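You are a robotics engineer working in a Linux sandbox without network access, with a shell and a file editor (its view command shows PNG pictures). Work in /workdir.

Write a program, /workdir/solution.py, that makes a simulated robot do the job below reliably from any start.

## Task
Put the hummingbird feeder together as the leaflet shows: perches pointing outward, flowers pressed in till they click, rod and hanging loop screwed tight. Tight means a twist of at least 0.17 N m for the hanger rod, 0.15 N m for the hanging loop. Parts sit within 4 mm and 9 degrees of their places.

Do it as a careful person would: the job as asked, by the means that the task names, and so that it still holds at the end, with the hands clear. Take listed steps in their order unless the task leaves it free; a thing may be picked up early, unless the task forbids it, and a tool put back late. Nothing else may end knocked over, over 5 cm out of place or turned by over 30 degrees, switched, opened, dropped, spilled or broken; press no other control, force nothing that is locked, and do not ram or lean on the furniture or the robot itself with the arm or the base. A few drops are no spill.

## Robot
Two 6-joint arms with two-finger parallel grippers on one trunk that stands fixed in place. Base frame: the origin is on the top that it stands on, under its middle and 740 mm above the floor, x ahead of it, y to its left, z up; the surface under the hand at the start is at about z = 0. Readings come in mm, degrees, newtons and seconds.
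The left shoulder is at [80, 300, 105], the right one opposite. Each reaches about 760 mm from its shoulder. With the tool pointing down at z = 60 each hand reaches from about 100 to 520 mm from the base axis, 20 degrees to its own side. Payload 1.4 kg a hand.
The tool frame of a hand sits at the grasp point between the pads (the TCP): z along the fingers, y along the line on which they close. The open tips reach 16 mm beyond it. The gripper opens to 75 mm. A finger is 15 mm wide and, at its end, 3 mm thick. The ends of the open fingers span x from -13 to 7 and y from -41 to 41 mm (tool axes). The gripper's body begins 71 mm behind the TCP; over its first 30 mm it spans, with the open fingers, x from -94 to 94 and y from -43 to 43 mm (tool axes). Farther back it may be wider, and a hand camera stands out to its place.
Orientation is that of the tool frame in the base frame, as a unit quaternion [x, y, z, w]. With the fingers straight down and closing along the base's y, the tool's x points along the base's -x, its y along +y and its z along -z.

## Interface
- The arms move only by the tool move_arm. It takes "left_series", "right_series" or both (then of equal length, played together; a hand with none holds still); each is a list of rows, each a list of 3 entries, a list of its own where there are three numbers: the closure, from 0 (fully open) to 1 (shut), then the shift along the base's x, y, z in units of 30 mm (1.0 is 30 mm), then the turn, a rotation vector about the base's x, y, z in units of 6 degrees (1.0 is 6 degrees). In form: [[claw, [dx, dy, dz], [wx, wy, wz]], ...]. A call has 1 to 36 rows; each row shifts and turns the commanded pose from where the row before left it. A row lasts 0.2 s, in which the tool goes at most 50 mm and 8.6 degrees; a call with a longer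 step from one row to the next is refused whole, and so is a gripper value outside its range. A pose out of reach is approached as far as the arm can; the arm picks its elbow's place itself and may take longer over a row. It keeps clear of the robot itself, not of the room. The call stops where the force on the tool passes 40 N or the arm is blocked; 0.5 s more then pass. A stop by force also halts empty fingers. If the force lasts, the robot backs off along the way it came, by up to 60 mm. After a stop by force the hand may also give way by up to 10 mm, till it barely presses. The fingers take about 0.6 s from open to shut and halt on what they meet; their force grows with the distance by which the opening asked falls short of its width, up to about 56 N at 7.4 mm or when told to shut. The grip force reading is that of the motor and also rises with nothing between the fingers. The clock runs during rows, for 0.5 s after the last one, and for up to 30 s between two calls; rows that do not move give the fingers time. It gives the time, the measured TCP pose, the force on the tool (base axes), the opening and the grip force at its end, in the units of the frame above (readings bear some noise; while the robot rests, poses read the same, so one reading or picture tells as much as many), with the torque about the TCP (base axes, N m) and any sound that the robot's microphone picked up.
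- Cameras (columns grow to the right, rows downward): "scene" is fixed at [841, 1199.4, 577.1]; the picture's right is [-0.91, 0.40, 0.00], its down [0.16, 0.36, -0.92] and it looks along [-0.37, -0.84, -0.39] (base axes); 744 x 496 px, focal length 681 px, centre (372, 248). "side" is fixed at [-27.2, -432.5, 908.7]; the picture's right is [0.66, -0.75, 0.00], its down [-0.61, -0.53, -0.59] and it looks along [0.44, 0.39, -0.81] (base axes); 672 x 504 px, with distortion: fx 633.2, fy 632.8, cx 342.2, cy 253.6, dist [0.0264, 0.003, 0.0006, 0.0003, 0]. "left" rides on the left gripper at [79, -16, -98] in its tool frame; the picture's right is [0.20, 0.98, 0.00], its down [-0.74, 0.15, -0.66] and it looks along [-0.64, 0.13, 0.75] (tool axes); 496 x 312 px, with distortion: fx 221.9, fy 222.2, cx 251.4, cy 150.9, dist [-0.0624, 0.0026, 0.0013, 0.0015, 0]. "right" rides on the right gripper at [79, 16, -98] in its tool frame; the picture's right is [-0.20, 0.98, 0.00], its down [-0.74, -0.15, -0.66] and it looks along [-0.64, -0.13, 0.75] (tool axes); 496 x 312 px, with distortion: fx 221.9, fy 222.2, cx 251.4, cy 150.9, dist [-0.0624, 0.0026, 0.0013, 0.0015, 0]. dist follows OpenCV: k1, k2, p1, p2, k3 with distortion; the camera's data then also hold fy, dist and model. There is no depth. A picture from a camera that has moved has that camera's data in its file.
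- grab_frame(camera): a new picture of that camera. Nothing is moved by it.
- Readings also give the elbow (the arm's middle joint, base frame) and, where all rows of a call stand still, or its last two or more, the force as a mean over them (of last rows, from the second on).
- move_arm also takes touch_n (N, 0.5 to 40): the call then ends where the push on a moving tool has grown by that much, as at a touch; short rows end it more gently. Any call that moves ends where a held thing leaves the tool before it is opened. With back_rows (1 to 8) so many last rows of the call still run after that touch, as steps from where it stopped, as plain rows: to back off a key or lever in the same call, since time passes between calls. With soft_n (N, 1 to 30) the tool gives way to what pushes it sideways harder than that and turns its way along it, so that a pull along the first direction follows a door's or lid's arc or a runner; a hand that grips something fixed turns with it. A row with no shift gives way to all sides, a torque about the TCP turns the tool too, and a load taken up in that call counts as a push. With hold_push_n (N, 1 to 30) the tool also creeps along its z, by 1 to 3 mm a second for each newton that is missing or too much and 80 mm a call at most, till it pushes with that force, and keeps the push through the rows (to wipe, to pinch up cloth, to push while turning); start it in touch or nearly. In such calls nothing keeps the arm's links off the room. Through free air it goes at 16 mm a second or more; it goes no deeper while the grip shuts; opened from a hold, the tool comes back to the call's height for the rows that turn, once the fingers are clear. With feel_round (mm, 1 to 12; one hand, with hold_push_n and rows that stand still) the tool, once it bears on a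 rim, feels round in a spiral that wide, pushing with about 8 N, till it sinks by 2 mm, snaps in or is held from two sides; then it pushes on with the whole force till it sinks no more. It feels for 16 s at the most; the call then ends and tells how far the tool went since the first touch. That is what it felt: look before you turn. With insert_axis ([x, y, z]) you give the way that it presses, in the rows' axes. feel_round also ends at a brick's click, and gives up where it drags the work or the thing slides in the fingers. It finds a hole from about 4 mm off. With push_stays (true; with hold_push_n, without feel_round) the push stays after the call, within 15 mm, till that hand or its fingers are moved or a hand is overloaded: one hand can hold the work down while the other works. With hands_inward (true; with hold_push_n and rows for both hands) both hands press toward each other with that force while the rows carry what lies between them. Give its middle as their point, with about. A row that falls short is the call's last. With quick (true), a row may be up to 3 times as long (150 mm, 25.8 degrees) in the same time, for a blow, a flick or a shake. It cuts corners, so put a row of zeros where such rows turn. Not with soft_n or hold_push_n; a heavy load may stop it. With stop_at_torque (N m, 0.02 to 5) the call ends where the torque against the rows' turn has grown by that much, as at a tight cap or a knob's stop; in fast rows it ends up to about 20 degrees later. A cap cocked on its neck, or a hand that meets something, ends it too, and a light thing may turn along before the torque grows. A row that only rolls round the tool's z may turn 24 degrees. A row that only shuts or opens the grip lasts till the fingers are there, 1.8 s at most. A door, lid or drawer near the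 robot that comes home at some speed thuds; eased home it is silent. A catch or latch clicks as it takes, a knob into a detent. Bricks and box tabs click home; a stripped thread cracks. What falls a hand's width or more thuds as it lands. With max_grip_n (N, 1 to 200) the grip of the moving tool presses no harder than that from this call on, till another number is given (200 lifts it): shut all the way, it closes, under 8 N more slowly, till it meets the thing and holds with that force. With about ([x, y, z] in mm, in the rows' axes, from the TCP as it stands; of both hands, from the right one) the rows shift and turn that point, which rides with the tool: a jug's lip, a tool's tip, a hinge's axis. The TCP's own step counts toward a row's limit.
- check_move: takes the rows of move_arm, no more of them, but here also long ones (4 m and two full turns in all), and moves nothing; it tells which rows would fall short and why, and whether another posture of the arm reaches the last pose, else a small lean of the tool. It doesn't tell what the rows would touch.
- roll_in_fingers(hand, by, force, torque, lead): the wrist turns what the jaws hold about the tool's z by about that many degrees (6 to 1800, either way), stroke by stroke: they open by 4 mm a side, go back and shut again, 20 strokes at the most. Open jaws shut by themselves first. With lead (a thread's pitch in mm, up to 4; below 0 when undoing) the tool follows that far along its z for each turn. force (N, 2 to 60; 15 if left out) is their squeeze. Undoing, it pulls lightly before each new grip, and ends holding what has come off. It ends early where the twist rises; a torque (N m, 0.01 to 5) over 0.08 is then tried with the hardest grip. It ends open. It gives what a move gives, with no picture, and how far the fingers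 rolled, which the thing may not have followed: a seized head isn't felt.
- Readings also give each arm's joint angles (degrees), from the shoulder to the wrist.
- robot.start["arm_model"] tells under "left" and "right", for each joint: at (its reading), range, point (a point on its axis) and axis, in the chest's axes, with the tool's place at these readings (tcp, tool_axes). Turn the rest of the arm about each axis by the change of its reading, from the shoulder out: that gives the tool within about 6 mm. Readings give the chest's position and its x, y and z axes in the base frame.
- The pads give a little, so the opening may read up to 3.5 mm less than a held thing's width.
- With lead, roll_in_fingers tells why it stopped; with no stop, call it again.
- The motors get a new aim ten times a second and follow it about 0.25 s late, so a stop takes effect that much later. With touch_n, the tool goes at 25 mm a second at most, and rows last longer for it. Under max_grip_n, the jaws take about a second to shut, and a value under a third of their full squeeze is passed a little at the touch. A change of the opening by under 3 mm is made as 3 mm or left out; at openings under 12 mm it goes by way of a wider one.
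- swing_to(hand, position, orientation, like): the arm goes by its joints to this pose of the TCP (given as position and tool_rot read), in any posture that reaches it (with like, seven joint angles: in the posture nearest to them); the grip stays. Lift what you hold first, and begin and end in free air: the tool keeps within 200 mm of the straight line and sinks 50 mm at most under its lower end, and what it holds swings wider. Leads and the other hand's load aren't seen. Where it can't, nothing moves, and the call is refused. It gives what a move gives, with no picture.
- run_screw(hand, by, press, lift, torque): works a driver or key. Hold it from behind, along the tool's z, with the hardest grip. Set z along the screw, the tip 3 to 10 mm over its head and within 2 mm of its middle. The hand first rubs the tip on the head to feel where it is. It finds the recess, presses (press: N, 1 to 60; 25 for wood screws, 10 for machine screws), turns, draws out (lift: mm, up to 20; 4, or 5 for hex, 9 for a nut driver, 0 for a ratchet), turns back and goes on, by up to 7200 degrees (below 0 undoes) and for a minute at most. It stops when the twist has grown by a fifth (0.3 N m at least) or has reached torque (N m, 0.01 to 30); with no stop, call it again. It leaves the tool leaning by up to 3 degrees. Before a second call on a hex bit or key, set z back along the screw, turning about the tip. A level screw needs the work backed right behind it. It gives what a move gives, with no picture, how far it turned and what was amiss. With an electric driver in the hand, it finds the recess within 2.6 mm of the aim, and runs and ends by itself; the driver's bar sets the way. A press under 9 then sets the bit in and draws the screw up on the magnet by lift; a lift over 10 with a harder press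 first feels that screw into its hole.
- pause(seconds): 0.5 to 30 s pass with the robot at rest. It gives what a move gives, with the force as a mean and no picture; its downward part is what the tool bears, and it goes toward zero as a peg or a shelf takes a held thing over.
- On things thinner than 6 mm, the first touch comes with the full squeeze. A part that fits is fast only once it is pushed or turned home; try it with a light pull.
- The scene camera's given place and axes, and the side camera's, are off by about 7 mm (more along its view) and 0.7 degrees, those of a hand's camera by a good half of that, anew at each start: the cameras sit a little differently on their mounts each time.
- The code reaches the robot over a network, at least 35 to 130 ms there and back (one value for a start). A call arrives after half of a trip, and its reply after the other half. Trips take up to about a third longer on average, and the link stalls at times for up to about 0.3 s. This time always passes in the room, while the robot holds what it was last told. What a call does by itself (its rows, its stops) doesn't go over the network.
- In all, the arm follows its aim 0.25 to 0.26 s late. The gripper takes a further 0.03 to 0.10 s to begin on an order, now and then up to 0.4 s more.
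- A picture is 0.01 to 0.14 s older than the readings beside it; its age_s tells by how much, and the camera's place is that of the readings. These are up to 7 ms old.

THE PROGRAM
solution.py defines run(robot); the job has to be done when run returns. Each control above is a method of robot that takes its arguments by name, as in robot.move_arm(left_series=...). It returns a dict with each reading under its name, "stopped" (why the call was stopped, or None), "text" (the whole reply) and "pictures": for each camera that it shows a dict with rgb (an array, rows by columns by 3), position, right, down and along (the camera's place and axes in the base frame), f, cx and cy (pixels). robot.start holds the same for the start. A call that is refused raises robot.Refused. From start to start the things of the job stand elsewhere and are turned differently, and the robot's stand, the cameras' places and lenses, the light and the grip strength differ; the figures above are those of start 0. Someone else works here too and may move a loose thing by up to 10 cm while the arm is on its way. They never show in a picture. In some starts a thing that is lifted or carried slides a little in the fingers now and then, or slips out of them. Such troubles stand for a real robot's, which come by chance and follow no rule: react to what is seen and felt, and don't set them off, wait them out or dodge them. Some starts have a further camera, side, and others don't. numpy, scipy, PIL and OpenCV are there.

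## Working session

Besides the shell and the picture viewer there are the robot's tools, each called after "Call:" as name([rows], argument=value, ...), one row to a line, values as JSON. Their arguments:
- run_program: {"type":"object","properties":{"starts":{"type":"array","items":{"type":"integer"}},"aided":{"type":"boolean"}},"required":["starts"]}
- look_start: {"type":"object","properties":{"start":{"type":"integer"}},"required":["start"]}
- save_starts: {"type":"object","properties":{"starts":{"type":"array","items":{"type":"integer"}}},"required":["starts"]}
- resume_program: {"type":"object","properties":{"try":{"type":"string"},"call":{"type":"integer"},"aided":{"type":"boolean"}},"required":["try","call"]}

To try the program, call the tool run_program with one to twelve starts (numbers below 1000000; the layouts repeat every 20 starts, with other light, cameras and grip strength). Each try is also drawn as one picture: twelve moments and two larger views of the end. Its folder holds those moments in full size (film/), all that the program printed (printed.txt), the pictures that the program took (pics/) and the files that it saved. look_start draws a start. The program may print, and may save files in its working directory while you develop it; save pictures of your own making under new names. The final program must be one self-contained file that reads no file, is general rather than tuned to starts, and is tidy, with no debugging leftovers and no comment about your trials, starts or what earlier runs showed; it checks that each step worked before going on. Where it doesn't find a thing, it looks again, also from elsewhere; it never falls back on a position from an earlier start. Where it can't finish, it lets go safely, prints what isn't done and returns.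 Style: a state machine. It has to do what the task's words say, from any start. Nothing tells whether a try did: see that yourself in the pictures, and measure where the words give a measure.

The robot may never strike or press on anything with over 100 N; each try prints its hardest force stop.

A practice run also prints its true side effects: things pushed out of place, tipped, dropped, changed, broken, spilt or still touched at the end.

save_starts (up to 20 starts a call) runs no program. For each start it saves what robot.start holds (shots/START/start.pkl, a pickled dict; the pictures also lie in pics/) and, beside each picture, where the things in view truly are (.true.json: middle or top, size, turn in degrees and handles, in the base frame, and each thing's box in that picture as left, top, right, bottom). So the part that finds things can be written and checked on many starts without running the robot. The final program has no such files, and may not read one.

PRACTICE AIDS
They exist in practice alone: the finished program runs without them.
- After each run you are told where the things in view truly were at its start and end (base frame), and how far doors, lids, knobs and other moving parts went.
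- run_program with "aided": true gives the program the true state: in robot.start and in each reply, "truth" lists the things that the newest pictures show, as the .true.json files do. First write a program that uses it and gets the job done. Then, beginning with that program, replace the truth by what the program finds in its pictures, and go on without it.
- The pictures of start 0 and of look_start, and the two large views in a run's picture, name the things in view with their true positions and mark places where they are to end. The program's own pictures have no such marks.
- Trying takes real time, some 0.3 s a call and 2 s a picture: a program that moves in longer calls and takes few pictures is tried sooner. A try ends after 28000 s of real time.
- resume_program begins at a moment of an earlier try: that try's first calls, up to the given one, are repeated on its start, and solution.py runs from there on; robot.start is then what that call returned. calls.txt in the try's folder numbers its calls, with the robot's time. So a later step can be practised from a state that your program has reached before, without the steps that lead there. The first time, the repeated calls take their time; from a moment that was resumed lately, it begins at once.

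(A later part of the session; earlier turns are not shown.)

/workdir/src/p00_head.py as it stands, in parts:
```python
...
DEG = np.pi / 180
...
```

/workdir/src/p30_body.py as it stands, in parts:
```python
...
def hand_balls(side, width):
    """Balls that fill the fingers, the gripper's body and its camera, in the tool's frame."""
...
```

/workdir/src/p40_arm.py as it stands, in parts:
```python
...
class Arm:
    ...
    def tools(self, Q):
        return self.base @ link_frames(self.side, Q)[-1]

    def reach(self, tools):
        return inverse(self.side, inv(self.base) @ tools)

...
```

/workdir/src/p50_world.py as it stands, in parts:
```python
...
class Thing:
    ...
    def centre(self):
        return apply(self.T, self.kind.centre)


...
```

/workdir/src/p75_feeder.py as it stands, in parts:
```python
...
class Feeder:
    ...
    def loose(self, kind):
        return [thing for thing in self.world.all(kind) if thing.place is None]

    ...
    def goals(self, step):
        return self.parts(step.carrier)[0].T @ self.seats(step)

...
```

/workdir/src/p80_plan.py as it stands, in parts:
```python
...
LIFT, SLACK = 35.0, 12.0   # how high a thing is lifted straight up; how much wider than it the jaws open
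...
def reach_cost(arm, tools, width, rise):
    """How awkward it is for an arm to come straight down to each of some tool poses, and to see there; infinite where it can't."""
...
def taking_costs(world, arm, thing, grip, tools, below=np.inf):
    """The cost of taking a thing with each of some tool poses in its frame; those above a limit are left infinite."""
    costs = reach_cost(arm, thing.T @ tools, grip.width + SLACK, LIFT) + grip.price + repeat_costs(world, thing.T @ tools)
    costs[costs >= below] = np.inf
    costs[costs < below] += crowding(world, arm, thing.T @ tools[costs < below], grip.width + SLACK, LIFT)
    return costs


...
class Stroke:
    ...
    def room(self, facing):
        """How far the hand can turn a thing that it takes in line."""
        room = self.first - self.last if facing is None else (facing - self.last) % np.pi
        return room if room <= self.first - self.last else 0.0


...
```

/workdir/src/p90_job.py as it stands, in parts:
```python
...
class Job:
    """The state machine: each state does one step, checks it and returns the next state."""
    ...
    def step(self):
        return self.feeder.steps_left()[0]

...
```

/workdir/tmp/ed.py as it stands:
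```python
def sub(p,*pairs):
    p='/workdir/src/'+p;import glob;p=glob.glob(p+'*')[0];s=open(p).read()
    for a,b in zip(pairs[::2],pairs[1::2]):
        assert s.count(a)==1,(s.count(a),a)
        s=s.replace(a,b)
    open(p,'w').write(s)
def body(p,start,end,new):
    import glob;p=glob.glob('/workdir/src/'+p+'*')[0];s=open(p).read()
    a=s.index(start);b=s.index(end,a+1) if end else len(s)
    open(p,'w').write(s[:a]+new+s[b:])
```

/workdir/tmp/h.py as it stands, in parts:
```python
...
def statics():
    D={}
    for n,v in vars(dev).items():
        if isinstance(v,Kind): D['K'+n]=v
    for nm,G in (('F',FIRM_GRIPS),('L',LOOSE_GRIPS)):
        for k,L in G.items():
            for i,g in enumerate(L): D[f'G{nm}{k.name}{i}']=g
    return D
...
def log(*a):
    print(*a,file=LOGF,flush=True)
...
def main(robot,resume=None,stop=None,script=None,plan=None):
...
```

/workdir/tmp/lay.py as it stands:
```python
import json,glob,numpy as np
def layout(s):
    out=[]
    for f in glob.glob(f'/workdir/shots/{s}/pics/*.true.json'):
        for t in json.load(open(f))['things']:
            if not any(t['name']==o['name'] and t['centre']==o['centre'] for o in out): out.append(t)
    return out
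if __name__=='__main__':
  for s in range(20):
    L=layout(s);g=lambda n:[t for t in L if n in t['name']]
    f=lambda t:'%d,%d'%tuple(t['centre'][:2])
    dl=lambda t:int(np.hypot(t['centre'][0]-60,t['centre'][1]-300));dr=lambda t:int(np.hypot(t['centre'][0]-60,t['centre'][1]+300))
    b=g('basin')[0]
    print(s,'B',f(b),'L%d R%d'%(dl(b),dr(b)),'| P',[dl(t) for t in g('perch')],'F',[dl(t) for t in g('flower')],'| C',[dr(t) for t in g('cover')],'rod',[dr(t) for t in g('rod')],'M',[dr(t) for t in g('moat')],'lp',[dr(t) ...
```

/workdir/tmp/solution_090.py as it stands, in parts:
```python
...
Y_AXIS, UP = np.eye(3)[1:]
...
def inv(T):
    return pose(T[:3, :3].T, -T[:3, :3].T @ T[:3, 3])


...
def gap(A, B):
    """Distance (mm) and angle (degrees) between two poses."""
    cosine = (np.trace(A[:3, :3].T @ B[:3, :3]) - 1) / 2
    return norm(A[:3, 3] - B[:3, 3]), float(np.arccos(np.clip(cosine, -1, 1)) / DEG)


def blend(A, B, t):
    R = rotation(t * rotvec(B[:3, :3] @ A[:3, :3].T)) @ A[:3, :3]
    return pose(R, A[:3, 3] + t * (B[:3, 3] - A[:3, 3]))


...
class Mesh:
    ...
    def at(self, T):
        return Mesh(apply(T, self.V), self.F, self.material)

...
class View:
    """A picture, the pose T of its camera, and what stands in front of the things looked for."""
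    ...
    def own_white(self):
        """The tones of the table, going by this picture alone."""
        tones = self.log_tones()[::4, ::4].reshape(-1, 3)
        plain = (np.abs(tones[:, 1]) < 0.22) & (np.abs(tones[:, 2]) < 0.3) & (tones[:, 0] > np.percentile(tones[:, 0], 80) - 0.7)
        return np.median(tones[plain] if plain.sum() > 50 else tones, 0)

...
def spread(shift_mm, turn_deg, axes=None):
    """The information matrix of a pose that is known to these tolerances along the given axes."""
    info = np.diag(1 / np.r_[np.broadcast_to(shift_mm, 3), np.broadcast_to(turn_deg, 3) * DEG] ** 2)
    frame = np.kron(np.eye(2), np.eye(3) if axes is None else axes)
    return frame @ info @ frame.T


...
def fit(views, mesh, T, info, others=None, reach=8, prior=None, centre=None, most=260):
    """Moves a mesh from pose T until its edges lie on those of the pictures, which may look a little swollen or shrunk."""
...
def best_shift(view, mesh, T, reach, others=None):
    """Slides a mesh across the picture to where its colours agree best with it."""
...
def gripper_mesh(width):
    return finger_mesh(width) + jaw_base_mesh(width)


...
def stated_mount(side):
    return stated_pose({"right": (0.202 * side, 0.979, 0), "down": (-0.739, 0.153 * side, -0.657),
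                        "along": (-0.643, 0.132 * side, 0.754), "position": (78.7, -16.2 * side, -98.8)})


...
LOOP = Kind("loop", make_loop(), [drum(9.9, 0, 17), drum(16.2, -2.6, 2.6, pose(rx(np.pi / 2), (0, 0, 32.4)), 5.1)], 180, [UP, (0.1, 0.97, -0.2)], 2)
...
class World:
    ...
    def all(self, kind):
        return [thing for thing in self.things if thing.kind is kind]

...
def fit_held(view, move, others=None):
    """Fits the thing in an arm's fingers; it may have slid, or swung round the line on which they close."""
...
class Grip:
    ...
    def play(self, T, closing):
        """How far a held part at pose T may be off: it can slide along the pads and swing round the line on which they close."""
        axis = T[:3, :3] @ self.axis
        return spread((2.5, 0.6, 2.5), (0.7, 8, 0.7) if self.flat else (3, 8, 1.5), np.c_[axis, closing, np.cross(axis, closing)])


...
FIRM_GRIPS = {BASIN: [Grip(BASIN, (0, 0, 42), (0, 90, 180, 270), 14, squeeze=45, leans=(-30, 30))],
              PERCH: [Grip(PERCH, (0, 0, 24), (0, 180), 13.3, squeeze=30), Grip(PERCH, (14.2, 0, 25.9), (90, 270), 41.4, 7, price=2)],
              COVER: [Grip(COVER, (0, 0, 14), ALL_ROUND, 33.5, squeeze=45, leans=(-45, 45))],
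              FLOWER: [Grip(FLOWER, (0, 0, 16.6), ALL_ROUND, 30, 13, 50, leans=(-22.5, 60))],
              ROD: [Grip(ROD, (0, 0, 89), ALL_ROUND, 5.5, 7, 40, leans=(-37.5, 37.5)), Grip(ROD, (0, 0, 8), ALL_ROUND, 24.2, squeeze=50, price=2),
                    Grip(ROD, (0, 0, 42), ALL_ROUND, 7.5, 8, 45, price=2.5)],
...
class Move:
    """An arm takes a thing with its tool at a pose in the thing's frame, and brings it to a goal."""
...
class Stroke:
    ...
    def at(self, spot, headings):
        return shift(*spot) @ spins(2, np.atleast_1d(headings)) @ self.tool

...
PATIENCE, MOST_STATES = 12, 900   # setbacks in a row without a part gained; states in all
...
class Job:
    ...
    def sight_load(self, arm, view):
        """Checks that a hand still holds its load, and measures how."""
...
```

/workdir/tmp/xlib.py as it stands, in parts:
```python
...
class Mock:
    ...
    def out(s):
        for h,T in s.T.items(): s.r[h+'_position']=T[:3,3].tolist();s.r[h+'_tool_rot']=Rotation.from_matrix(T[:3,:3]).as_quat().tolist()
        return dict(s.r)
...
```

```bash
cd /workdir && sed -n "$(grep -n '    def layouts' src/p90*.py | cut -d: -f1),+26p" src/p90*.py; sed -n "$(grep -n '^def basin_sites' src/p80*.py | cut -d: -f1),\$p" src/p80*.py
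cat > tmp/y418b.py <<'EOF'
import sys,glob,os,json
sys.path.insert(0,'/workdir')
import numpy as np
from PIL import Image
import importlib.util
sp=importlib.util.spec_from_file_location('S','/workdir/tmp/solution_090.py');S=importlib.util.module_from_spec(sp);sp.loader.exec_module(S)
globals().update({k:v for k,v in vars(S).items() if not k.startswith('__')})
run='/workdir/runs/094_start418/pics/'
mount=stated_mount(1)
def view(n,white=None):
    d=json.load(open(f'{run}{n}_left.json'));d['rgb']=np.array(Image.open(f'{run}{n}_left.png').convert('RGB'))
    v=View(d,mount,gripper_mesh(19).at(inv(mount)));v.white=white;v.along=d['along'];return v
g=FIRM_GRIPS[LOOP][0]
for a,b in((918,920),(949,951),(980,982),(1035,1037)):
    va=view(a);w=va.own_white();vb=view(b,w)
    best=None
    for T in g.tools:
        H=inv(T)
        if H[0,2]<-0.5 and abs(H[1,0])>0.9:
            f=fit([va],LOOP.mesh,best_shift(va,LOOP.mesh,H,10),spread(2,5),prior=H)
            if best is None or f.score>best.score: best=f
    class A: pose=np.eye(4);hold=best.T
    class Th: kind=LOOP
    m=Move(0,A,Th,g)
    fa=fit_held(va,m);A.hold=fa.T;fb=fit_held(vb,m)
    plain=fit([vb],LOOP.mesh,fa.T,g.play(fa.T,Y_AXIS),reach=4,centre=np.array(g.spot,float))
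    print(a,b,'pickup %.2f'%fa.score,'at feeder %.2f'%fb.score,np.round(gap(fa.T,fb.T),1),'plain %.2f'%plain.score,np.round(gap(fa.T,plain.T),1),'along z',vb.along[2])
EOF
python tmp/y418b.py
```

```text
    def layouts(self, thing):
        """Ways to put a thing down, as poses and prices; the better sort first."""
        if thing is self.feeder.basin:
            yield basin_sites(self.world, thing, self.feeder.parts())
            return
        if thing.kind is self.step.kind:
            yield or_dropped(*handy_layouts(self.world, thing, self.feeder.goals(self.step), self.step.rise))
        yield or_dropped(*turned_layouts(self.world, thing))

    def plan_laying(self, thing):
        moves = (plan_move(self.world, thing, *layouts, firm=False) for layouts in self.layouts(thing))
        return next((move for move in moves if move.cost < np.inf), Move())

    def choose_site(self):
        """The feeder is built where both hands reach all of it."""
        self.move = self.plan_laying(self.feeder.basin)
        self.sited = self.move.cost == np.inf or gap(self.move.goal, self.feeder.T)[0] < 1
        return self.decide if self.sited else self.approach

    def choose_part(self):
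        """Takes the handiest part for the step; if none can go straight on, one is laid better, or what is in its way."""
        world, step = self.world, self.step
        loose = self.feeder.loose(step.kind)
        self.move = handiest(plan_move(world, thing, self.feeder.goals(step), rise=step.rise) for thing in loose)
        self.move.mounts, self.seat, self.watched, self.tries, self.taps = self.move.cost < np.inf, None, False, 0, []
        if not self.move.mounts:
            self.move = handiest(map(self.plan_laying, loose))
def basin_sites(world, basin, own):
    """Poses for the basin that both arms reach well and that leave room all round, with their prices."""
    grid = np.array(list(itertools.product(np.arange(190, 440, 10), np.arange(-150, 151, 10))), float)
    sites = np.vstack([basin.T[None]] + [[pose(rz(heading(basin.T[:3, 0]) + turn * DEG), (x, y, 0)) for x, y in grid] for turn in range(-45, 45, 15)])
    perch = [(x, y, 0) for x, y in ((82, 10), (82, -10), (98, 18), (98, -18), (120, 0), (120, 22), (120, -22))]
    points = np.vstack([circle(r, 0, r // 3) for r in (12, 32, 52, 72)] + [apply(T, perch) for T in QUARTERS])
    points = points @ sites[:, :3, :3].transpose(0, 2, 1) + sites[:, None, :3, 3]
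    room = sample(world.room(on_table(10), own).astype(np.float32), ((points[..., :2] - TABLE[0, 0]) / SPACING)[..., ::-1]).min(1)
    prices = np.where(room > 6, 8 * np.exp(-np.maximum(room, 0) / 12), np.inf) + np.linalg.norm(sites[:, :2, 3] - basin.T[:2, 3], axis=1) / 400
    prices += (np.maximum(260 - sites[:, 0, 3], 0) / 40) ** 2
    for arm in world.arms:
        prices += (np.maximum(np.linalg.norm(sites[:, :2, 3] - arm.foot, axis=1) - 370, 0) / 35) ** 2
    prices[1:] += 1.5
    best = np.argsort(prices)[:30]
    return sites[best], prices[best]


def free_spots(world, thing):
    """Clear places on the table, not far from a thing: some that are handy for either arm, and one for both."""
    room = world.room(on_table(8), [thing]) - thing.kind.size
    clear = (room > 8) * (np.abs(TABLE[..., 1]) < 380) * (TABLE[..., 0] > 140) * (TABLE[..., 0] < 540)
    price = 6 * np.exp(-np.maximum(room, 0) / 25) + np.linalg.norm(TABLE - thing.centre[:2], axis=-1) / 250
    left, right = (((np.linalg.norm(TABLE - arm.foot, axis=-1) - 300) / 110) ** 2 for arm in world.arms)
    cells = [cell for far, count in ((left, 2), (right, 2), (2 * np.maximum(left, right), 1))
             for cell in peaks(clear / (1 + price + far), 90, 0, count)]
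    return np.array([TABLE[cell] for cell in cells]).reshape(-1, 2)


def laid(kind, turns, spots, height):
    """Poses of a part that is turned in some ways, with its lowest point at a height over some spots."""
    poses = turns.copy()
    poses[..., :2, 3] = -(poses[..., :2, :3] @ kind.centre)
    poses[..., 2, 3] = height - (poses[..., 2, :3] @ kind.mesh.V.T).min(-1)
    return np.array([shift(*spot) @ poses for spot in spots])


def lying(ups):
    """Turns about the vertical of a part that has each of some of its directions pointing up."""
    return (spins(2, np.arange(0, 360, 30) * DEG) @ np.array([pose(align(up, UP)) for up in ups])[:, None]).reshape(-1, 4, 4)


def onward_costs(world, thing, poses, goals, rise):
    """For poses in which a part might lie, the cost of the handiest move from there to a goal."""
    shape, poses = poses.shape[:-2], poses.reshape(-1, 4, 4)
    best = np.full(len(poses), np.inf)
    for arm, grip in itertools.product(world.arms, FIRM_GRIPS[thing.kind]):
        ends = goals[:, None] @ grip.tools
        cost = reach_cost(arm, ends, grip.width + 8, rise)
        ends, cost = ends[cost.argmin(0), np.arange(len(grip.tools))], cost.min(0) + grip.price
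        cost[cost < np.inf] += crowding(world, arm, ends[cost < np.inf], grip.width + 8, rise, [thing])
        cost = cost + reach_cost(arm, poses[:, None] @ grip.tools, grip.width + SLACK, LIFT)
        takes, cost = poses @ grip.tools[cost.argmin(1)], cost.min(1)
        cost[cost < np.inf] += crowding(world, arm, takes[cost < np.inf], grip.width + SLACK, LIFT, [thing])
        best = np.minimum(best, cost)
    return best.reshape(shape)


def handy_layouts(world, thing, goals, rise):
    """Ways to lay a part down so that it settles where one move takes it to a goal, with their prices."""
    kind, spots = thing.kind, free_spots(world, thing)
    rests = lying(kind.ups(kind.rests[:kind.handy]))
    tips = np.array([(0, 0, 0)] + [tip for share in (0.5, 1) for tip in circle(share * kind.steady * DEG, 0, 6)])
    poses = laid(kind, np.array([pose(rotation(tip)) @ rests for tip in tips]), spots, 1.5)
    settled = laid(kind, spins(2, np.array([-10, 10]) * DEG)[:, None] @ rests, spots, 0)
    prices = onward_costs(world, thing, settled, goals, rise).sum(1, keepdims=True) + 2.5 * np.linalg.norm(tips, axis=1)[:, None] / (kind.steady * DEG)
    return poses[prices < np.inf], prices[prices < np.inf]


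def toppling(mesh):
    """For many directions that may point up when a part is let go: the one that does once it is at rest, and how far its weight sinks."""
    corners, ups = mesh.V[mesh.F], spread_directions(3000)
    weight = np.average(corners.sum(1) / 4, 0, np.linalg.det(corners))
    height = ((weight - mesh.V) @ ups.T).max(0)
    away, near = cKDTree(ups).query(ups, 19)
    ends = near[np.arange(len(ups)), ((height[near] - height[:, None]) / (away + 1e-9)).argmin(1)]
    for _ in range(8):
        ends = ends[ends]
    return ups, ups[ends], height - height[ends]


def turned_layouts(world, thing):
    """Ways to lay a part down, priced by how handy the rests are that it may topple into, and by how hard it falls."""
    kind, now = thing.kind, thing.T[2, :3]
    starts, ends, falls = toppling(kind.mesh)
    unhandy = np.arccos(np.clip(ends @ kind.ups(kind.rests[:1]).T, -1, 1)).min(1) / DEG
    ups = np.vstack([now, kind.ups(kind.rests), spread_directions(400)])
    chances = np.exp((ups @ starts.T - 1) / (9 * DEG) ** 2)
    prices = 20 + chances @ (unhandy / 4 + falls / 2) / chances.sum(1)
    useful = (prices <= prices[0]) & (ups @ now > np.cos(115 * DEG))
    poses = laid(kind, lying(ups[useful]), free_spots(world, thing), 1.5)
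    return poses.reshape(-1, 4, 4), np.tile(np.repeat(prices[useful], 12), len(poses))


def or_dropped(poses, prices):
    """Adds the same poses a little higher up, for when the fingers reach below the part."""
    return np.vstack([poses, shift(z=7) @ poses]), np.r_[prices, prices + 1.5]


class Stroke:
    """Tool poses, 5 degrees apart and clockwise, through which an arm can turn a thing that stands on the feeder's axis."""

    def __init__(self, arm, headings, tool):
        self.arm, self.first, self.last, self.tool = arm, headings[0], headings[0] - 5 * DEG * (len(headings) - 1), tool

    def at(self, spot, headings):
        return shift(*spot) @ spins(2, np.atleast_1d(headings)) @ self.tool

    def start(self, facing):
        """Where to take hold of a flat thing that has this heading: in line with it, or as near as may be."""
        return self.first if facing is None else min(self.last + (facing - self.last - 0.3) % np.pi + 0.3, self.first)

    def now(self):
        """The heading at which the hand stands."""
        middle = (self.first + self.last) / 2
        return middle + wrap(heading((self.arm.pose @ inv(self.tool))[:3, 0]) - middle)

    def room(self, facing):
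        """How far the hand can turn a thing that it takes in line."""
        room = self.first - self.last if facing is None else (facing - self.last) % np.pi
        return room if room <= self.first - self.last else 0.0


def plan_strokes(world, spot, thread):
    strokes, headings = [], np.arange(180, -180, -5) * DEG
    for arm, lean in itertools.product(world.arms, thread.leans):
        tool = pose(ry(lean * DEG) @ DOWNWARD) @ jaws_at(thread.depth)
        tools = shift(*spot) @ spins(2, headings) @ tool
        fair = np.min([arm.room(arm.reach(shift(z=z) @ tools)) for z in (4, -7)], 0) > 4
        if fair.any():
            fair[fair] = world.clearance(arm, arm.reach(tools[fair]), hand_balls(arm.side, thread.opening), other=False, far=12) > 1
            for first in np.flatnonzero(fair & ~np.roll(fair, 1)):
                strokes.append(Stroke(arm, np.roll(headings, -first)[:np.roll(fair, -first).argmin()], tool))
    return strokes


918 920 pickup 0.78 at feeder 0.41 [4.5 3.6] plain 0.38 [1.8 2.1] along z 0.4201
949 951 pickup 0.74 at feeder 0.00 [1.  1.5] plain 0.00 [0.5 1.7] along z 0.43
980 982 pickup 0.84 at feeder 0.00 [1.4 1.5] plain 0.00 [1.  1.6] along z 0.4403
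1035 1037 pickup 0.84 at feeder 0.00 [1.6 0.9] plain 0.00 [1.2 0.9] along z 0.4588
```

```bash
cd /workdir && grep -H "plan loop" runs/0{73,74,89,72,69,60,59,58}_start*/log.txt | sed -e 's#runs/##; s#/log.txt:##' | awk '{$1=$1};1' | sed -e 's/\[ */[/g' | cut -c1-170 | grep mount | head -60; python - <<'EOF'
import glob,json,os
for r in sorted(glob.glob('/workdir/runs/09[014]_start*')):
    J=sorted(glob.glob(r+'/pics/*_left.json')+glob.glob(r+'/pics/*_right.json'),key=lambda f:int(os.path.basename(f).split('_')[0]))
    D=[json.load(open(f)) for f in J]
    up=[(os.path.basename(f)[:-5],round(d['along'][2],2)) for f,d in zip(J,D) if d['along'][2]>0]
    print(os.path.basename(r),len(J),len(up),up[:3])
EOF
```

```text
073_start347 plan loop [423. -279. 8.] [0. -0.98 -0.21] right mount w 19.7 cost 9.1 tilts 41 59 to [249. 20. 153.]
073_start348 plan loop [364. -363. 8.] [0.07 -0.97 -0.23] right mount w 19.7 cost 8.2 tilts 43 59 to [258. 14. 153.]
073_start350 plan loop [423. -408. 8.] [-0.18 -0.96 -0.2 ] right mount w 19.7 cost 7.4 tilts 41 60 to [270. 9. 153.]
073_start351 plan loop [288. -244. 24.] [0. 0. 1.] right mount w 19.7 cost 3.0 tilts 30 30 to [289. -25. 153.]
073_start352 plan loop [407. -148. 21.] [0.02 -0.98 -0.22] right mount w 19.7 cost 7.5 tilts 42 59 to [304. 50. 153.]
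073_start365 plan loop [156. -54. 8.] [0.18 0.96 -0.2 ] left mount w 19.7 cost 7.2 tilts 41 59 to [336. 20. 154.]
073_start365 plan loop [145. -31. 7.] [-0.01 -0.97 -0.23] left mount w 19.7 cost 7.4 tilts 43 59 to [336. 20. 154.]
074_start353 plan loop [550. -476. 8.] [-0.16 -0.97 -0.19] right mount w 19.7 cost 8.3 tilts 41 60 to [194. -69. 152.]
074_start354 plan loop [343. 140. 7.] [0.01 -0.97 -0.23] left mount w 19.7 cost 19.3 tilts 28 74 to [209. 50. 153.]
074_start354 plan loop [428. 118. 8.] [0.08 -0.97 -0.24] left mount w 19.7 cost 7.9 tilts 44 60 to [209. 51. 152.]
074_start354 plan loop [428. 118. 8.] [0.06 -0.98 -0.21] left mount w 19.7 cost 7.6 tilts 42 60 to [209. 51. 152.]
074_start356 plan loop [161. -34. 8.] [-0.05 0.96 -0.27] left mount w 19.7 cost 8.2 tilts 45 60 to [339. 3. 153.]
074_start357 plan loop [468. -399. 8.] [0.09 0.98 -0.2 ] right mount w 19.7 cost 7.6 tilts 41 59 to [254. 21. 153.]
074_start358 plan loop [327. -378. 8.] [0.04 -0.97 -0.23] right mount w 19.7 cost 19.0 tilts 28 74 to [241. -32. 153.]
089_start355 plan loop [142. -54. 7.] [-0.05 0.98 -0.21] left mount w 19.7 cost 7.4 tilts 42 60 to [311. -27. 153.]
089_start359 plan loop [496. -257. 7.] [0.11 0.97 -0.2 ] right mount w 19.7 cost 9.1 tilts 42 59 to [333. -33. 153.]
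089_start359 plan loop [496. -259. 7.] [0.01 0.98 -0.21] right mount w 19.7 cost 8.3 tilts 42 59 to [333. -33. 153.]
089_start359 plan loop [497. -258. 7.] [-0.02 0.97 -0.22] right mount w 19.7 cost 19.4 tilts 27 74 to [333. -33. 153.]
089_start360 plan loop [342. -268. 7.] [0.02 -0.98 -0.22] right mount w 19.7 cost 7.5 tilts 42 59 to [240. -67. 153.]
089_start361 plan loop [324. -261. 8.] [-0.08 0.98 -0.19] right mount w 19.7 cost 7.0 tilts 41 59 to [249. -28. 153.]
089_start362 plan loop [354. -271. 8.] [0.16 0.97 -0.2 ] right mount w 19.7 cost 7.7 tilts 42 59 to [268. -8. 153.]
089_start362 plan loop [352. -273. 7.] [-0.03 0.97 -0.23] right mount w 19.7 cost 8.1 tilts 43 59 to [268. -8. 153.]
089_start363 plan loop [247. -168. 8.] [0.13 0.98 -0.18] right mount w 19.7 cost 7.5 tilts 40 59 to [338. -39. 154.]
072_start341 plan loop [319. -265. 8.] [0.12 0.97 -0.22] right mount w 19.7 cost 7.2 tilts 43 60 to [250. -28. 153.]
072_start342 plan loop [354. -272. 8.] [-0.15 -0.97 -0.21] right mount w 19.7 cost 7.6 tilts 42 60 to [267. -4. 153.]
072_start342 plan loop [351. -273. 7.] [-0.04 -0.98 -0.21] right mount w 19.7 cost 7.8 tilts 42 60 to [267. -4. 153.]
072_start344 plan loop [535. -459. 8.] [-0.15 -0.97 -0.19] right mount w 19.7 cost 7.3 tilts 41 60 to [248. -19. 153.]
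072_start344 plan loop [536. -459. 8.] [-0.19 -0.97 -0.18] right mount w 19.7 cost 11.1 tilts 40 60 to [248. -19. 153.]
072_start345 plan loop [143. -60. 7.] [-0.05 0.98 -0.21] left mount w 19.7 cost 7.2 tilts 42 60 to [327. 26. 153.]
072_start345 plan loop [149. -57. 8.] [0.15 0.97 -0.2 ] left mount w 19.7 cost 7.1 tilts 42 60 to [327. 26. 153.]
072_start345 plan loop [146. -54. 8.] [-0.02 0.97 -0.25] left mount w 19.7 cost 7.7 tilts 44 60 to [327. 26. 153.]
072_start345 plan loop [144. 46. 8.] [-0.05 0.97 -0.24] left mount w 19.7 cost 7.6 tilts 43 60 to [327. 26. 153.]
072_start345 plan loop [146. -48. 8.] [-0.06 0.97 -0.24] left mount w 19.7 cost 7.6 tilts 43 60 to [327. 26. 153.]
072_start345 plan loop [145. -49. 8.] [-0.06 0.97 -0.25] left mount w 19.7 cost 7.9 tilts 44 60 to [327. 26. 153.]
072_start345 plan loop [146. -49. 8.] [-0.05 0.97 -0.24] left mount w 19.7 cost 7.6 tilts 43 60 to [327. 26. 153.]
072_start345 plan loop [145. -43. 8.] [0.04 -0.97 -0.23] left mount w 19.7 cost 7.5 tilts 43 60 to [327. 26. 153.]
072_start345 plan loop [349. -257. 7.] [0.01 0.97 -0.23] right mount w 19.7 cost 19.7 tilts 28 74 to [327. 26. 153.]
072_start345 plan loop [146. -58. 8.] [-0.02 0.96 -0.26] left mount w 19.7 cost 7.9 tilts 45 57 to [332. 26. 154.]
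072_start345 plan loop [147. -38. 8.] [-0.04 0.98 -0.2 ] left mount w 19.7 cost 6.9 tilts 41 57 to [332. 26. 154.]
072_start346 plan loop [546. -396. 8.] [-0.17 -0.97 -0.19] right mount w 19.7 cost 7.1 tilts 41 59 to [238. -35. 153.]
072_start349 plan loop [517. -239. 8.] [0.18 0.97 -0.17] right mount w 19.7 cost 6.8 tilts 39 59 to [320. 22. 153.]
072_start349 plan loop [517. -241. 7.] [-0.05 0.98 -0.21] right mount w 19.7 cost 7.3 tilts 42 59 to [320. 22. 153.]
072_start349 plan loop [362. -349. 24.] [0. 0. 1.] right mount w 19.7 cost 5.6 tilts 37 36 to [320. 22. 153.]
069_start323 plan loop [247. -168. 8.] [0.17 0.96 -0.21] right mount w 19.7 cost 7.7 tilts 42 59 to [339. -37. 154.]
069_start325 plan loop [155. -48. 8.] [0.17 0.96 -0.2 ] left mount w 19.7 cost 7.4 tilts 41 60 to [333. -7. 153.]
069_start325 plan loop [157. -49. 7.] [-0.03 0.98 -0.22] left mount w 19.7 cost 7.6 tilts 42 60 to [333. -7. 153.]
069_start325 plan loop [160. -48. 7.] [-0.02 0.98 -0.22] left mount w 19.7 cost 7.6 tilts 42 60 to [333. -7. 153.]
069_start325 plan loop [159. -48. 8.] [0.04 -0.98 -0.21] left mount w 19.7 cost 7.4 tilts 41 60 to [333. -7. 154.]
069_start325 plan loop [158. -44. 7.] [-0.06 0.98 -0.21] left mount w 19.7 cost 7.5 tilts 42 60 to [333. -7. 154.]
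069_start328 plan loop [335. -274. 8.] [0.06 -0.97 -0.24] right mount w 19.7 cost 8.1 tilts 43 60 to [258. 11. 153.]
069_start329 plan loop [518. -238. 8.] [0.17 0.96 -0.2 ] right mount w 19.7 cost 7.0 tilts 42 59 to [327. 24. 153.]
069_start338 plan loop [248. 163. 8.] [-0.05 0.98 -0.18] left mount w 19.7 cost 8.6 tilts 40 59 to [240. -32. 154.]
069_start338 plan loop [249. 165. 7.] [-0.02 0.97 -0.22] left mount w 19.7 cost 18.5 tilts 27 74 to [240. -32. 154.]
069_start338 plan loop [271. 374. 7.] [-0.03 0.97 -0.22] left mount w 19.7 cost 18.1 tilts 28 73 to [241. -34. 153.]
060_start222 plan loop [354. -271. 8.] [0.15 0.97 -0.21] right mount w 19.7 cost 7.4 tilts 42 60 to [261. -20. 153.]
060_start222 plan loop [351. -273. 7.] [0.03 0.98 -0.22] right mount w 19.7 cost 7.6 tilts 42 60 to [261. -20. 153.]
060_start224 plan loop [536. -459. 8.] [0.17 0.97 -0.18] right mount w 19.7 cost 7.6 tilts 40 60 to [249. -33. 154.]
060_start226 plan loop [544. -396. 8.] [0.15 0.97 -0.19] right mount w 19.7 cost 7.2 tilts 41 60 to [237. -32. 152.]
060_start226 plan loop [545. -395. 8.] [-0.15 -0.97 -0.19] right mount w 19.7 cost 11.2 tilts 41 60 to [237. -32. 152.]
060_start226 plan loop [324. -369. 24.] [0. 0. 1.] right mount w 19.7 cost 2.9 tilts 22 22 to [237. -32. 152.]
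090_start404 204 0 []
090_start405 216 0 []
090_start406 198 0 []
090_start407 208 0 []
090_start408 238 0 []
090_start409 257 6 [('1011_right', 0.04), ('1016_right', 0.03), ('1021_right', 0.04)]
091_start410 218 0 []
091_start411 231 0 []
091_start412 191 6 [('742_right', 0.02), ('748_right', 0.03), ('753_right', 0.03)]
091_start413 211 0 []
091_start414 199 4 [('711_right', 0.16), ('763_right', 0.02), ('769_right', 0.0)]
091_start415 214 6 [('863_left', 0.02), ('879_left', 0.0), ('885_left', 0.0)]
094_start400 203 0 []
094_start403 206 0 []
094_start416 220 8 [('918_left', 0.01), ('925_left', 0.01), ('930_left', 0.01)]
094_start417 181 0 []
094_start418 245 4 [('920_left', 0.42), ('951_left', 0.43), ('982_left', 0.44)]
094_start419 199 0 []
```

```bash
cd /workdir && grep -n -E "plan loop|TROUBLE|^choose_part|^lay_down" runs/069_start338/log.txt | tail -14 | cut -c1-170; grep -n -E "plan loop|TROUBLE|^choose_part|^lay_down" runs/074_start358/log.txt | tail -7 | cut -c1-170; sed -n "$(grep -n '^def taking_costs' src/p80*.py | cut -d: -f1),+22p" src/p80*.py; grep -n "Step(LOOP" -A2 src/p75*.py; grep -n "def goals" -A8 src/p75*.py;  grep -n "def seats" -A8 src/p75*.py; grep -n "def sight_feeder" -A12 src/p90*.py; grep -n "    def room" -A14 src/p40*.py; head -30 tmp/xlib.py
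```

```text
471:choose_part call 457 t 970
508:choose_part call 483 t 1017
772:choose_part call 679 t 1423
813:choose_part call 709 t 1476
814:  plan loop [ 553. -393.    8.] [ 0.15  0.96 -0.22] right lay w 19.7 cost 39.7 tilts 18 19 to [238. 145.  14.]
827:lay_down call 721 t 1502
839:choose_part call 737 t 1545
840:  plan loop [248. 163.   8.] [-0.05  0.98 -0.18] left mount w 19.7 cost 8.6 tilts 40 59 to [240. -32. 154.]
844:choose_part call 740 t 1556
845:  plan loop [249. 165.   7.] [-0.02  0.97 -0.22] left mount w 19.7 cost 18.5 tilts 27 74 to [240. -32. 154.]
896:  TROUBLE the loop is not seen well in the fingers
900:lay_down call 769 t 1613
912:choose_part call 786 t 1663
913:  plan loop [271. 374.   7.] [-0.03  0.97 -0.22] left mount w 19.7 cost 18.1 tilts 28 73 to [241. -34. 153.]
464:choose_part call 443 t 952
724:choose_part call 635 t 1349
760:choose_part call 661 t 1393
761:  plan loop [ 554. -393.    9.] [ 0.19  0.95 -0.25] right lay w 19.7 cost 39.1 tilts 18 19 to [ 330. -352.   14.]
774:lay_down call 672 t 1414
786:choose_part call 687 t 1447
787:  plan loop [ 327. -378.    8.] [ 0.04 -0.97 -0.23] right mount w 19.7 cost 19.0 tilts 28 74 to [241. -32. 153.]
def taking_costs(world, arm, thing, grip, tools, below=np.inf):
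    """The cost of taking a thing with each of some tool poses in its frame; those above a limit are left infinite."""
    costs = reach_cost(arm, thing.T @ tools, grip.width + SLACK, LIFT) + grip.price + repeat_costs(world, thing.T @ tools)
    costs[costs >= below] = np.inf
    costs[costs < below] += crowding(world, arm, thing.T @ tools[costs < below], grip.width + SLACK, LIFT)
    return costs


def cheapest_end(world, arm, thing, tools, prices, grip, rise):
    """The least cost of setting a thing down with the tool at one of some poses, each with its price, and that pose's index."""
    cost = reach_cost(arm, tools, grip.width + 8, rise) + prices
    order, best = np.argsort(cost)[:min(900, int(np.isfinite(cost).sum()))], (np.inf, None)
    for first in range(0, len(order), 100):
        batch = order[first:first + 100]
        if cost[batch[0]] > best[0] - 0.5:
            break
        total = cost[batch] + crowding(world, arm, tools[batch], grip.width + 8, rise, [thing])
        best = min(best, (total.min(), batch[total.argmin()]), key=lambda pair: pair[0])
    return best


class Move:
    """An arm takes a thing with its tool at a pose in the thing's frame, and brings it to a goal."""
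35:         Step(LOOP, BASIN, [shift(z=152.6)], 15, 8.2, thread=LOOP_THREAD)]
36-
37-
75:    def goals(self, step):
76-        return self.parts(step.carrier)[0].T @ self.seats(step)
77-
78-    def slack(self, step):
79-        """Whether a part of a step is on, but has yet to be clicked in or screwed tight."""
80-        if step.kind is FLOWER:
81-            return self.unclicked > 0
82-        return step.thread is not None and not all(thing.tight for thing in self.parts(step.kind))
83-
71:    def seats(self, step):
72-        """All poses in which a part may go on in a step, in the frame of what carries it."""
73-        return np.vstack([seat @ step.turns for seat in self.free_seats(step)])
74-
75-    def goals(self, step):
76-        return self.parts(step.carrier)[0].T @ self.seats(step)
77-
78-    def slack(self, step):
79-        """Whether a part of a step is on, but has yet to be clicked in or screwed tight."""
198:    def sight_feeder(self, views, others=None, doubt=4.0):
199-        if not self.feeder.sight(views, others, doubt):
200-            self.lose(self.feeder.basin, self.feeder.basin.centre)
201-            raise Trouble("the feeder is not where it was")
202-
203-    def find_feeder_again(self):
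204-        feeder, middle = self.feeder, self.feeder.basin.centre
205-        self.searches += 1
206-        views = self.close_looks(middle, 3, None, 300, 380) if self.searches % 3 else self.survey(WHOLE_TABLE, 4)
207-        T = find_basin(views, feeder.mesh(), heading(feeder.T[:3, 0]))
208-        if T is None:
209-            raise Trouble("the feeder is not in sight")
210-        feeder.move_to(T)
89:    def room(self, Q):
90-        """Degrees left to the nearest joint limit, to the stretched elbow, to the wrist over the foot, or to a shunned posture."""
91-        room = np.minimum(Q - LOWEST - np.maximum(self.offsets, 0), HIGHEST + np.minimum(self.offsets, 0) - Q).min(-1)
92-        room = np.minimum(room, (Q[..., 2] - FOREARM_BEND - 24 * DEG) / 2) / DEG
93-        room = np.minimum(room, (wrist_radius(Q) - 45) / 3)
94-        for q in self.shunned[-6:]:
95-            room = np.minimum(room, 0.35 * np.linalg.norm(Q - q, axis=-1) / DEG - 1)
96-        return np.where(np.isnan(room), -99.0, room)
97-
98-    def body(self, Q, tool_balls):
99-        """Balls that fill the whole arm, for each of some postures."""
100-        return np.concatenate([carry(self.base @ F, balls) for F, balls in zip(link_frames(self.side, Q), LINK_BALLS + [tool_balls])], 1)
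101-
102-    def balls(self, width=None):
103-        balls = hand_balls(self.side, self.width if width is None else width)
# experiment helpers (aided)
from dev import *
from lay import layout
KN={'feeder basin':BASIN,'feeder cover':COVER,'feeding flower':FLOWER,'bird perch':PERCH,'ant moat':MOAT,'hanger rod':ROD,'hanging loop':LOOP}
TC={'basin':(0,0,34),'cover':(0,0,10),'flower':(0,0,10.5),'perch':(14.5,0,15.5),'moat':(0,0,10),'rod':(0,0,53.5),'loop':(0,0,25.5)}
LEAF=Kind('leaflet',box(-210,210,-96,96,0,265,WOOD),[block(-225,225,-12,40,0,330,pose(rx(-36*DEG),(0,-100,0)))])
def tpose(t):
    k=KN[t['name']];R=rz(t['yaw']*DEG)@(ry if k is not LOOP else rx)(t['tilt']*DEG)
    return pose(R,np.array(t['centre'])-R@TC[k.name])
def truth_world(arms,things):
    W=World(arms)
    for t in things:
        if t['name'] in KN: W.things.append(Thing(KN[t['name']],tpose(t)))
        elif t['name']=='leaflet': W.things.append(Thing(LEAF,pose(rz(t['yaw']*DEG),t['centre'][:2]+[0])))
    return W
def do_calib(W,n=8):
    basin=W.all(BASIN)[0];S=[];F={}
    for arm in W.arms: arm.resync()
    for arm in W.arms: W.park(arm)
    for arm in W.arms:
        Q=vantages(W,arm,basin.centre,200,340,1500,40)
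        vs=[]
        for q in varied(Q,arm.q,n):
            W.go(arm,q);v=arm.picture();vs.append(v)
            f=fit([v],BASIN.mesh,best_shift(v,BASIN.mesh,basin.T,36),spread(25,8),reach=16,most=400)
            if f.score>.55: S.append(Sighting(v,basin,f))
        F[arm]=fit_fingers(arm,vs);W.park(arm)
    m=calibrate(W.arms,S,F)
    print('cal',basin.T[:2,3],round(heading(basin.T[:3,0])/DEG,1),np.round(m,1))
    for a in W.arms: print(a.name,a.offsets/DEG,a.base[:3,3],rotvec(a.base[:3,:3])/DEG,a.mount[:3,3]-stated_mount(a.side)[:3,3],round(F[a].score,2))
```

```bash
cd /workdir/tmp && cat > y338.py <<'EOF'
from h import *
class R:
    start={}
    class Refused(Exception): pass
import h
def load(name):
    D=statics();D['robot']=None
    class U(pickle.Unpickler):
        def persistent_load(s,k): return D[k]
    job=Job.__new__(Job);job.__dict__.update(U(open(name,'rb')).load());return job
if __name__=='__main__':
  for f in ('069_start338/st/786_choose_part.pkl','069_start338/st/740_choose_part.pkl','069_start338/st/737_choose_part.pkl','074_start358/st/687_choose_part.pkl'):
    j=load('/workdir/runs/'+f);W=j.world
    for a in W.arms: a.__dict__.setdefault('adrift',False)
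    th=j.feeder.loose(LOOP)[0];g=FIRM_GRIPS[LOOP][0];goals=j.feeder.goals(j.step)
    print(f,th.centre.round(),th.T[:3,2].round(2),len(g.tools),len(goals),'failed',len(W.failed))
    for arm in W.arms:
        tk=taking_costs(W,arm,th,g,g.tools)
        ends=goals[:,None]@g.tools
        ec=reach_cost(arm,ends,g.width+8,j.step.rise).min(0)
        above=(goals[0]@g.tools)[:,2,0]>0
        tilt=np.arccos(-(goals[0]@g.tools)[:,2,2])/DEG
        tt=np.arccos(-(th.T@g.tools)[:,2,2])/DEG
        rc=reach_cost(arm,th.T@g.tools,g.width+SLACK,LIFT)
        print(' ',arm.name,'end cost by tilt (above):',{int(round(t)):round(float(ec[above&(abs(tilt-t)<1)].min()),1) for t in np.unique(tilt[above].round()) if 40<t<85 })
        for k in np.flatnonzero(above&(tt<56)&(tilt<85)&(abs((th.T@g.tools)[:,2,1])<.2)):
            T=th.T@g.tools[k];b=hand_balls(arm.side,g.width+SLACK)
            print('     take tilt %d end tilt %d floor %.1f room %.0f reach %.1f take %.1f end %.1f'%(tt[k],tilt[k],(b[:,:3]@T[2,:3]-b[:,3]).min()+T[2,3],arm.room(arm.reach(T[None]))[0],rc[k],tk[k],ec[k])) if arm.room(arm.reach(T[None]))[0]>-50 else 0
EOF
python y338.py
```

```text
069_start338/st/786_choose_part.pkl [271. 374.   7.] [ 0.36 -0.9  -0.22] 980 24 failed 0
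  left end cost by tilt (above): {44: 2.3, 45: 2.3, 46: 2.3, 51: 2.6, 52: 2.6, 53: 2.6, 54: 2.6, 59: 3.0, 60: 3.0, 61: 3.0, 66: 3.5, 67: 3.5, 68: 3.5, 69: 3.5, 74: 4.5, 75: 4.5, 76: 4.5, 81: inf, 82: inf, 83: inf, 84: inf}
     take tilt 50 end tilt 51 floor -4.5 room -9 reach inf take inf end 2.6
     take tilt 43 end tilt 59 floor 2.6 room 0 reach inf take inf end 3.0
     take tilt 35 end tilt 66 floor 2.8 room 8 reach 3.3 take 3.8 end 3.5
     take tilt 28 end tilt 74 floor 3.1 room 16 reach 1.4 take 1.8 end 4.5
     take tilt 20 end tilt 81 floor 3.5 room 23 reach 0.5 take 1.0 end inf
  right end cost by tilt (above): {44: 1.7, 45: 1.7, 46: 1.7, 51: 2.1, 52: 2.1, 53: 2.1, 54: 2.1, 59: 2.5, 60: 2.5, 61: 2.5, 66: 3.2, 67: 3.2, 68: 3.2, 69: 3.2, 74: 4.4, 75: 4.4, 76: 4.4, 81: inf, 82: inf, 83: inf, 84: inf}
069_start338/st/740_choose_part.pkl [249. 165.   7.] [ 0.61  0.76 -0.22] 980 24 failed 0
  left end cost by tilt (above): {45: 1.9, 52: 2.1, 53: 2.1, 60: 2.6, 67: 3.2, 68: 3.2, 75: 4.5, 82: inf, 83: inf}
     take tilt 50 end tilt 52 floor -4.2 room -6 reach inf take inf end 2.1
     take tilt 42 end tilt 59 floor 2.9 room 4 reach 6.1 take inf end 2.6
     take tilt 35 end tilt 67 floor 3.0 room 12 reach 2.8 take 3.3 end 3.2
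     take tilt 27 end tilt 74 floor 3.3 room 19 reach 1.2 take 1.6 end 4.5
     take tilt 20 end tilt 82 floor 3.7 room 26 reach 0.4 take 0.9 end inf
  right end cost by tilt (above): {45: 1.6, 52: 2.0, 53: 2.0, 60: 2.4, 67: 3.1, 68: 3.1, 75: 4.2, 82: inf, 83: inf}
069_start338/st/737_choose_part.pkl [248. 163.   8.] [ 0.6   0.78 -0.18] 980 24 failed 0
  left end cost by tilt (above): {45: 1.9, 52: 2.1, 53: 2.1, 60: 2.6, 67: 3.2, 68: 3.2, 75: 4.5, 82: inf, 83: inf}
     take tilt 55 end tilt 44 floor -18.4 room -12 reach inf take inf end 1.9
     take tilt 48 end tilt 52 floor 0.8 room -2 reach inf take inf end 2.1
     take tilt 40 end tilt 59 floor 2.1 room 7 reach 4.6 take 5.1 end 2.6
     take tilt 33 end tilt 67 floor 2.3 room 16 reach 2.1 take 2.6 end 3.2
     take tilt 25 end tilt 74 floor 2.6 room 23 reach 0.8 take 1.3 end 4.5
     take tilt 18 end tilt 82 floor 3.0 room 30 reach 0.3 take 0.8 end inf
  right end cost by tilt (above): {45: 1.6, 52: 2.0, 53: 2.0, 60: 2.4, 67: 3.1, 68: 3.1, 75: 4.2, 82: inf, 83: inf}
074_start358/st/687_choose_part.pkl [ 327. -378.    8.] [-0.15 -0.96 -0.23] 980 24 failed 0
  left end cost by tilt (above): {45: 1.8, 52: 2.1, 53: 2.1, 60: 2.5, 67: 3.2, 68: 3.2, 75: 4.4, 82: inf, 83: inf}
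  right end cost by tilt (above): {45: 1.6, 52: 2.0, 53: 2.0, 60: 2.4, 67: 3.1, 68: 3.1, 75: 4.2, 82: inf, 83: inf}
     take tilt 50 end tilt 52 floor -3.9 room -9 reach inf take inf end 2.0
     take tilt 43 end tilt 59 floor 2.7 room -1 reach inf take inf end 2.4
     take tilt 35 end tilt 67 floor 2.9 room 6 reach 3.9 take 4.4 end 3.1
     take tilt 28 end tilt 74 floor 3.1 room 12 reach 1.8 take 2.3 end 4.2
     take tilt 20 end tilt 82 floor 3.5 room 17 reach 0.7 take 1.2 end inf
```

```bash
cd /workdir && cp -r src tmp/src_bak_090 && cd tmp && python - <<'EOF'
from ed import sub
sub('p80',"""        self.mounts = False   # whether the goal is the part's seat
""","""        self.mounts = False   # whether the goal is the part's seat
        self.seen = False     # whether a picture has shown how the thing sits in the fingers
""")
sub('p90',"""            arm.hold = blend(arm.hold, hold, 0.55 if (np.array(gap(hold, arm.hold)) < (1.5, 3)).all() else 1)
""","""            arm.hold = blend(arm.hold, hold, 0.55 if (np.array(gap(hold, arm.hold)) < (1.5, 3)).all() else 1)
            self.move.seen = True
""")
sub('p90',"""so the arm's own errors drop out.\"\"\"
""","""so the arm's own errors drop out.

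        A camera that looks up may be dazzled; the part is then taken to sit as it was last seen.\"\"\"
""")
sub('p90',"""        if not self.sight_load(arm, view):
            self.move.mounts = False
""","""        if not self.sight_load(arm, view) and not (self.move.seen and view.T[2, 2] > 0.15):
            self.move.mounts = False
""")
sub('p90',"PATIENCE, MOST_STATES = 12, 900","PATIENCE, MOST_STATES = 20, 900")
EOF
cd /workdir && diff -r tmp/src_bak_090 src; cat > solution.py <<'EOF'
import sys;sys.path.insert(0,'/workdir/tmp')
import h,dev
def run(robot):
    held=dev.fit_held
    def dazzled(view,move,others=None):   # worst case: every upward view is useless
        f=held(view,move,others)
        if view.T[2,2]>0.15:
            h.log('   dazzled; real score %.2f'%f.score);f.score=0
        return f
    dev.fit_held=dazzled
    h.main(robot,resume=('069_start338',740,'choose_part'))
EOF
```

```text
diff -r tmp/src_bak_090/p80_plan.py src/p80_plan.py
121a122
>         self.seen = False     # whether a picture has shown how the thing sits in the fingers
diff -r tmp/src_bak_090/p90_job.py src/p90_job.py
4c4
< PATIENCE, MOST_STATES = 12, 900   # setbacks in a row without a part gained; states in all
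---
> PATIENCE, MOST_STATES = 20, 900   # setbacks in a row without a part gained; states in all
312a313
>             self.move.seen = True
362c363,365
<         """One picture tells both how the part is held and where its socket is, so the arm's own errors drop out."""
---
>         """One picture tells both how the part is held and where its socket is, so the arm's own errors drop out.
> 
>         A camera that looks up may be dazzled; the part is then taken to sit as it was last seen."""
368c371
<         if not self.sight_load(arm, view):
---
>         if not self.sight_load(arm, view) and not (self.move.seen and view.T[2, 2] > 0.15):
```

Call:
resume_program(try="069_start338", call=740, aided=true)

```text
start 338: the program ran to its end; ended at 1588 s after 14 calls; force stops 0; side effects: hb loop is still touched; picture: runs/095_start338/film.png
truly, at the start (base frame, mm): feeder basin middle [381.0, -61.0, 34.0], turned -13.0 degrees; feeder cover middle [232.0, -403.0, 10.0], turned 19.0 degrees; bird perch middle [205.0, 286.0, 6.0], turned -45.0 degrees; bird perch middle [496.0, 338.0, 6.0], turned -138.0 degrees; bird perch middle [412.0, 350.0, 6.0], turned -39.0 degrees; bird perch middle [565.0, 201.0, 6.0], turned 44.0 degrees; ant moat middle [329.0, -227.0, 10.0], turned -139.0 degrees; feeding flower middle [297.0, 185.0, 11.0], turned 80.0 degrees; feeding flower middle [465.0, 268.0, 11.0], turned -76.0 degrees; feeding flower middle [281.0, 94.0, 11.0], turned -1.0 degrees; feeding flower middle [490.0, 113.0, 11.0], turned 47.0 degrees; hanger rod middle [470.0, -310.0, 66.0], turned -90.0 degrees; hanging loop middle [556.0, -391.0, 8.0], turned 50.0 degrees; leaflet middle [609.0, -86.0, 133.0], turned -89.0 degrees
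truly, at the end (base frame, mm): feeder basin middle [241.0, -33.0, 34.0], turned 15.0 degrees; feeder cover middle [241.0, -33.0, 44.0], turned 105.0 degrees; bird perch middle [337.0, -6.0, 24.0], turned 15.0 degrees; bird perch middle [144.0, -59.0, 24.0], turned -165.0 degrees; bird perch middle [267.0, -130.0, 24.0], turned -75.0 degrees; bird perch middle [214.0, 64.0, 24.0], turned 105.0 degrees; ant moat middle [240.0, -33.0, 139.0], turned -60.0 degrees; feeding flower middle [228.0, 16.0, 40.0], turned 71.0 degrees; feeding flower middle [289.0, -20.0, 40.0], turned -87.0 degrees; feeding flower middle [193.0, -46.0, 40.0], turned 1.0 degrees; feeding flower middle [254.0, -81.0, 40.0], turned 75.0 degrees; hanger rod middle [241.0, -33.0, 107.0], turned -49.0 degrees; hanging loop middle [243.0, -32.0, 200.0], turned 45.0 degrees; leaflet middle [609.0, -86.0, 133.0], turned -89.0 degrees
 File "/workdir/src/p90_job.py", line 415, in line_up
    self.post_watcher(arm)
    ~~~~~~~~~~~~~~~~~^^^^^
  File "/workdir/src/p90_job.py", line 391, in post_watcher
    q = watching_posture(self.world, self.world.other(arm), self.rounds)
  File "/workdir/src/p70_find.py", line 304, in watching_posture
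    T, mesh, view = holder.pose @ holder.hold, holder.load.kind.mesh, finger_shadow(arm)[0]
                                                                      ~~~~~~~~~~~~~^^^^^
  File "/workdir/src/p60_calib.py", line 18, in finger_shadow
    view = View(arm.robot.start["pictures"][arm.name], stated_mount(arm.side))
                ~~~~~~~~~~~~~~~~~~~~~~~~~~~^^^^^^^^^^
KeyError: 'right'
```

```bash
cd /workdir && ls runs/069_start338/pics | head -6; grep -n "class Counted" -A10 tmp/*.py | head -14; tail -22 runs/095_start338/log.txt | cut -c1-160 | head -12; python - <<'EOF'
s=open('solution.py').read()
s=s.replace("    held=dev.fit_held\n","""    import json,numpy as np
    from PIL import Image
    P=robot.start.setdefault('pictures',{})
    for c in('left','right'):
        b='/workdir/runs/069_start338/pics/000_'+c
        P[c]=dict(json.load(open(b+'.json')),rgb=np.array(Image.open(b+'.png').convert('RGB')))
    held=dev.fit_held
""")
open('solution.py','w').write(s)
EOF
```

```text
000_left.json
000_left.png
000_right.json
000_right.png
000_scene.json
000_scene.png
tmp/xlib.py:39:class Counted:
tmp/xlib.py-40-    def __init__(s,robot): s.r=robot;s.n=0;s.start=robot.start;s.Refused=robot.Refused;s.last=robot.start
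tmp/xlib.py-41-    def __getattr__(s,k):
tmp/xlib.py-42-        def f(**a):
tmp/xlib.py-43-            s.n+=1;s.last=getattr(s.r,k)(**a)
tmp/xlib.py-44-            for key,val in s.last.items():
tmp/xlib.py-45-                if key not in s.start and key not in('stopped','text') and 'mean force' not in key and 'joints allow' not in key and key not in('heard','taken') and k!='check_move': print('KEY',key,str(val)[:150])
tmp/xlib.py-46-            for w in ('click','crack','thud'):
tmp/xlib.py-47-                if w in s.last.get('text',''): t=s.last['text'];i=t.index(w);print('TEXT',repr(t[max(0,i-60):i+60]))
tmp/xlib.py-48-            return s.last
tmp/xlib.py-49-        return f
  File "/workdir/tmp/h.py", line 138, in main
    try: script(job,robot) if script else job.run()
                                          ~~~~~~~^^
  File "/workdir/src/p90_job.py", line 29, in run
    state = state()
  File "/workdir/tmp/h.py", line 96, in w
    try: r=g(s)
           ~^^^
  File "/workdir/src/p90_job.py", line 415, in line_up
    self.post_watcher(arm)
    ~~~~~~~~~~~~~~~~~^^^^^
  File "/workdir/src/p90_job.py", line 391, in post_watcher
```

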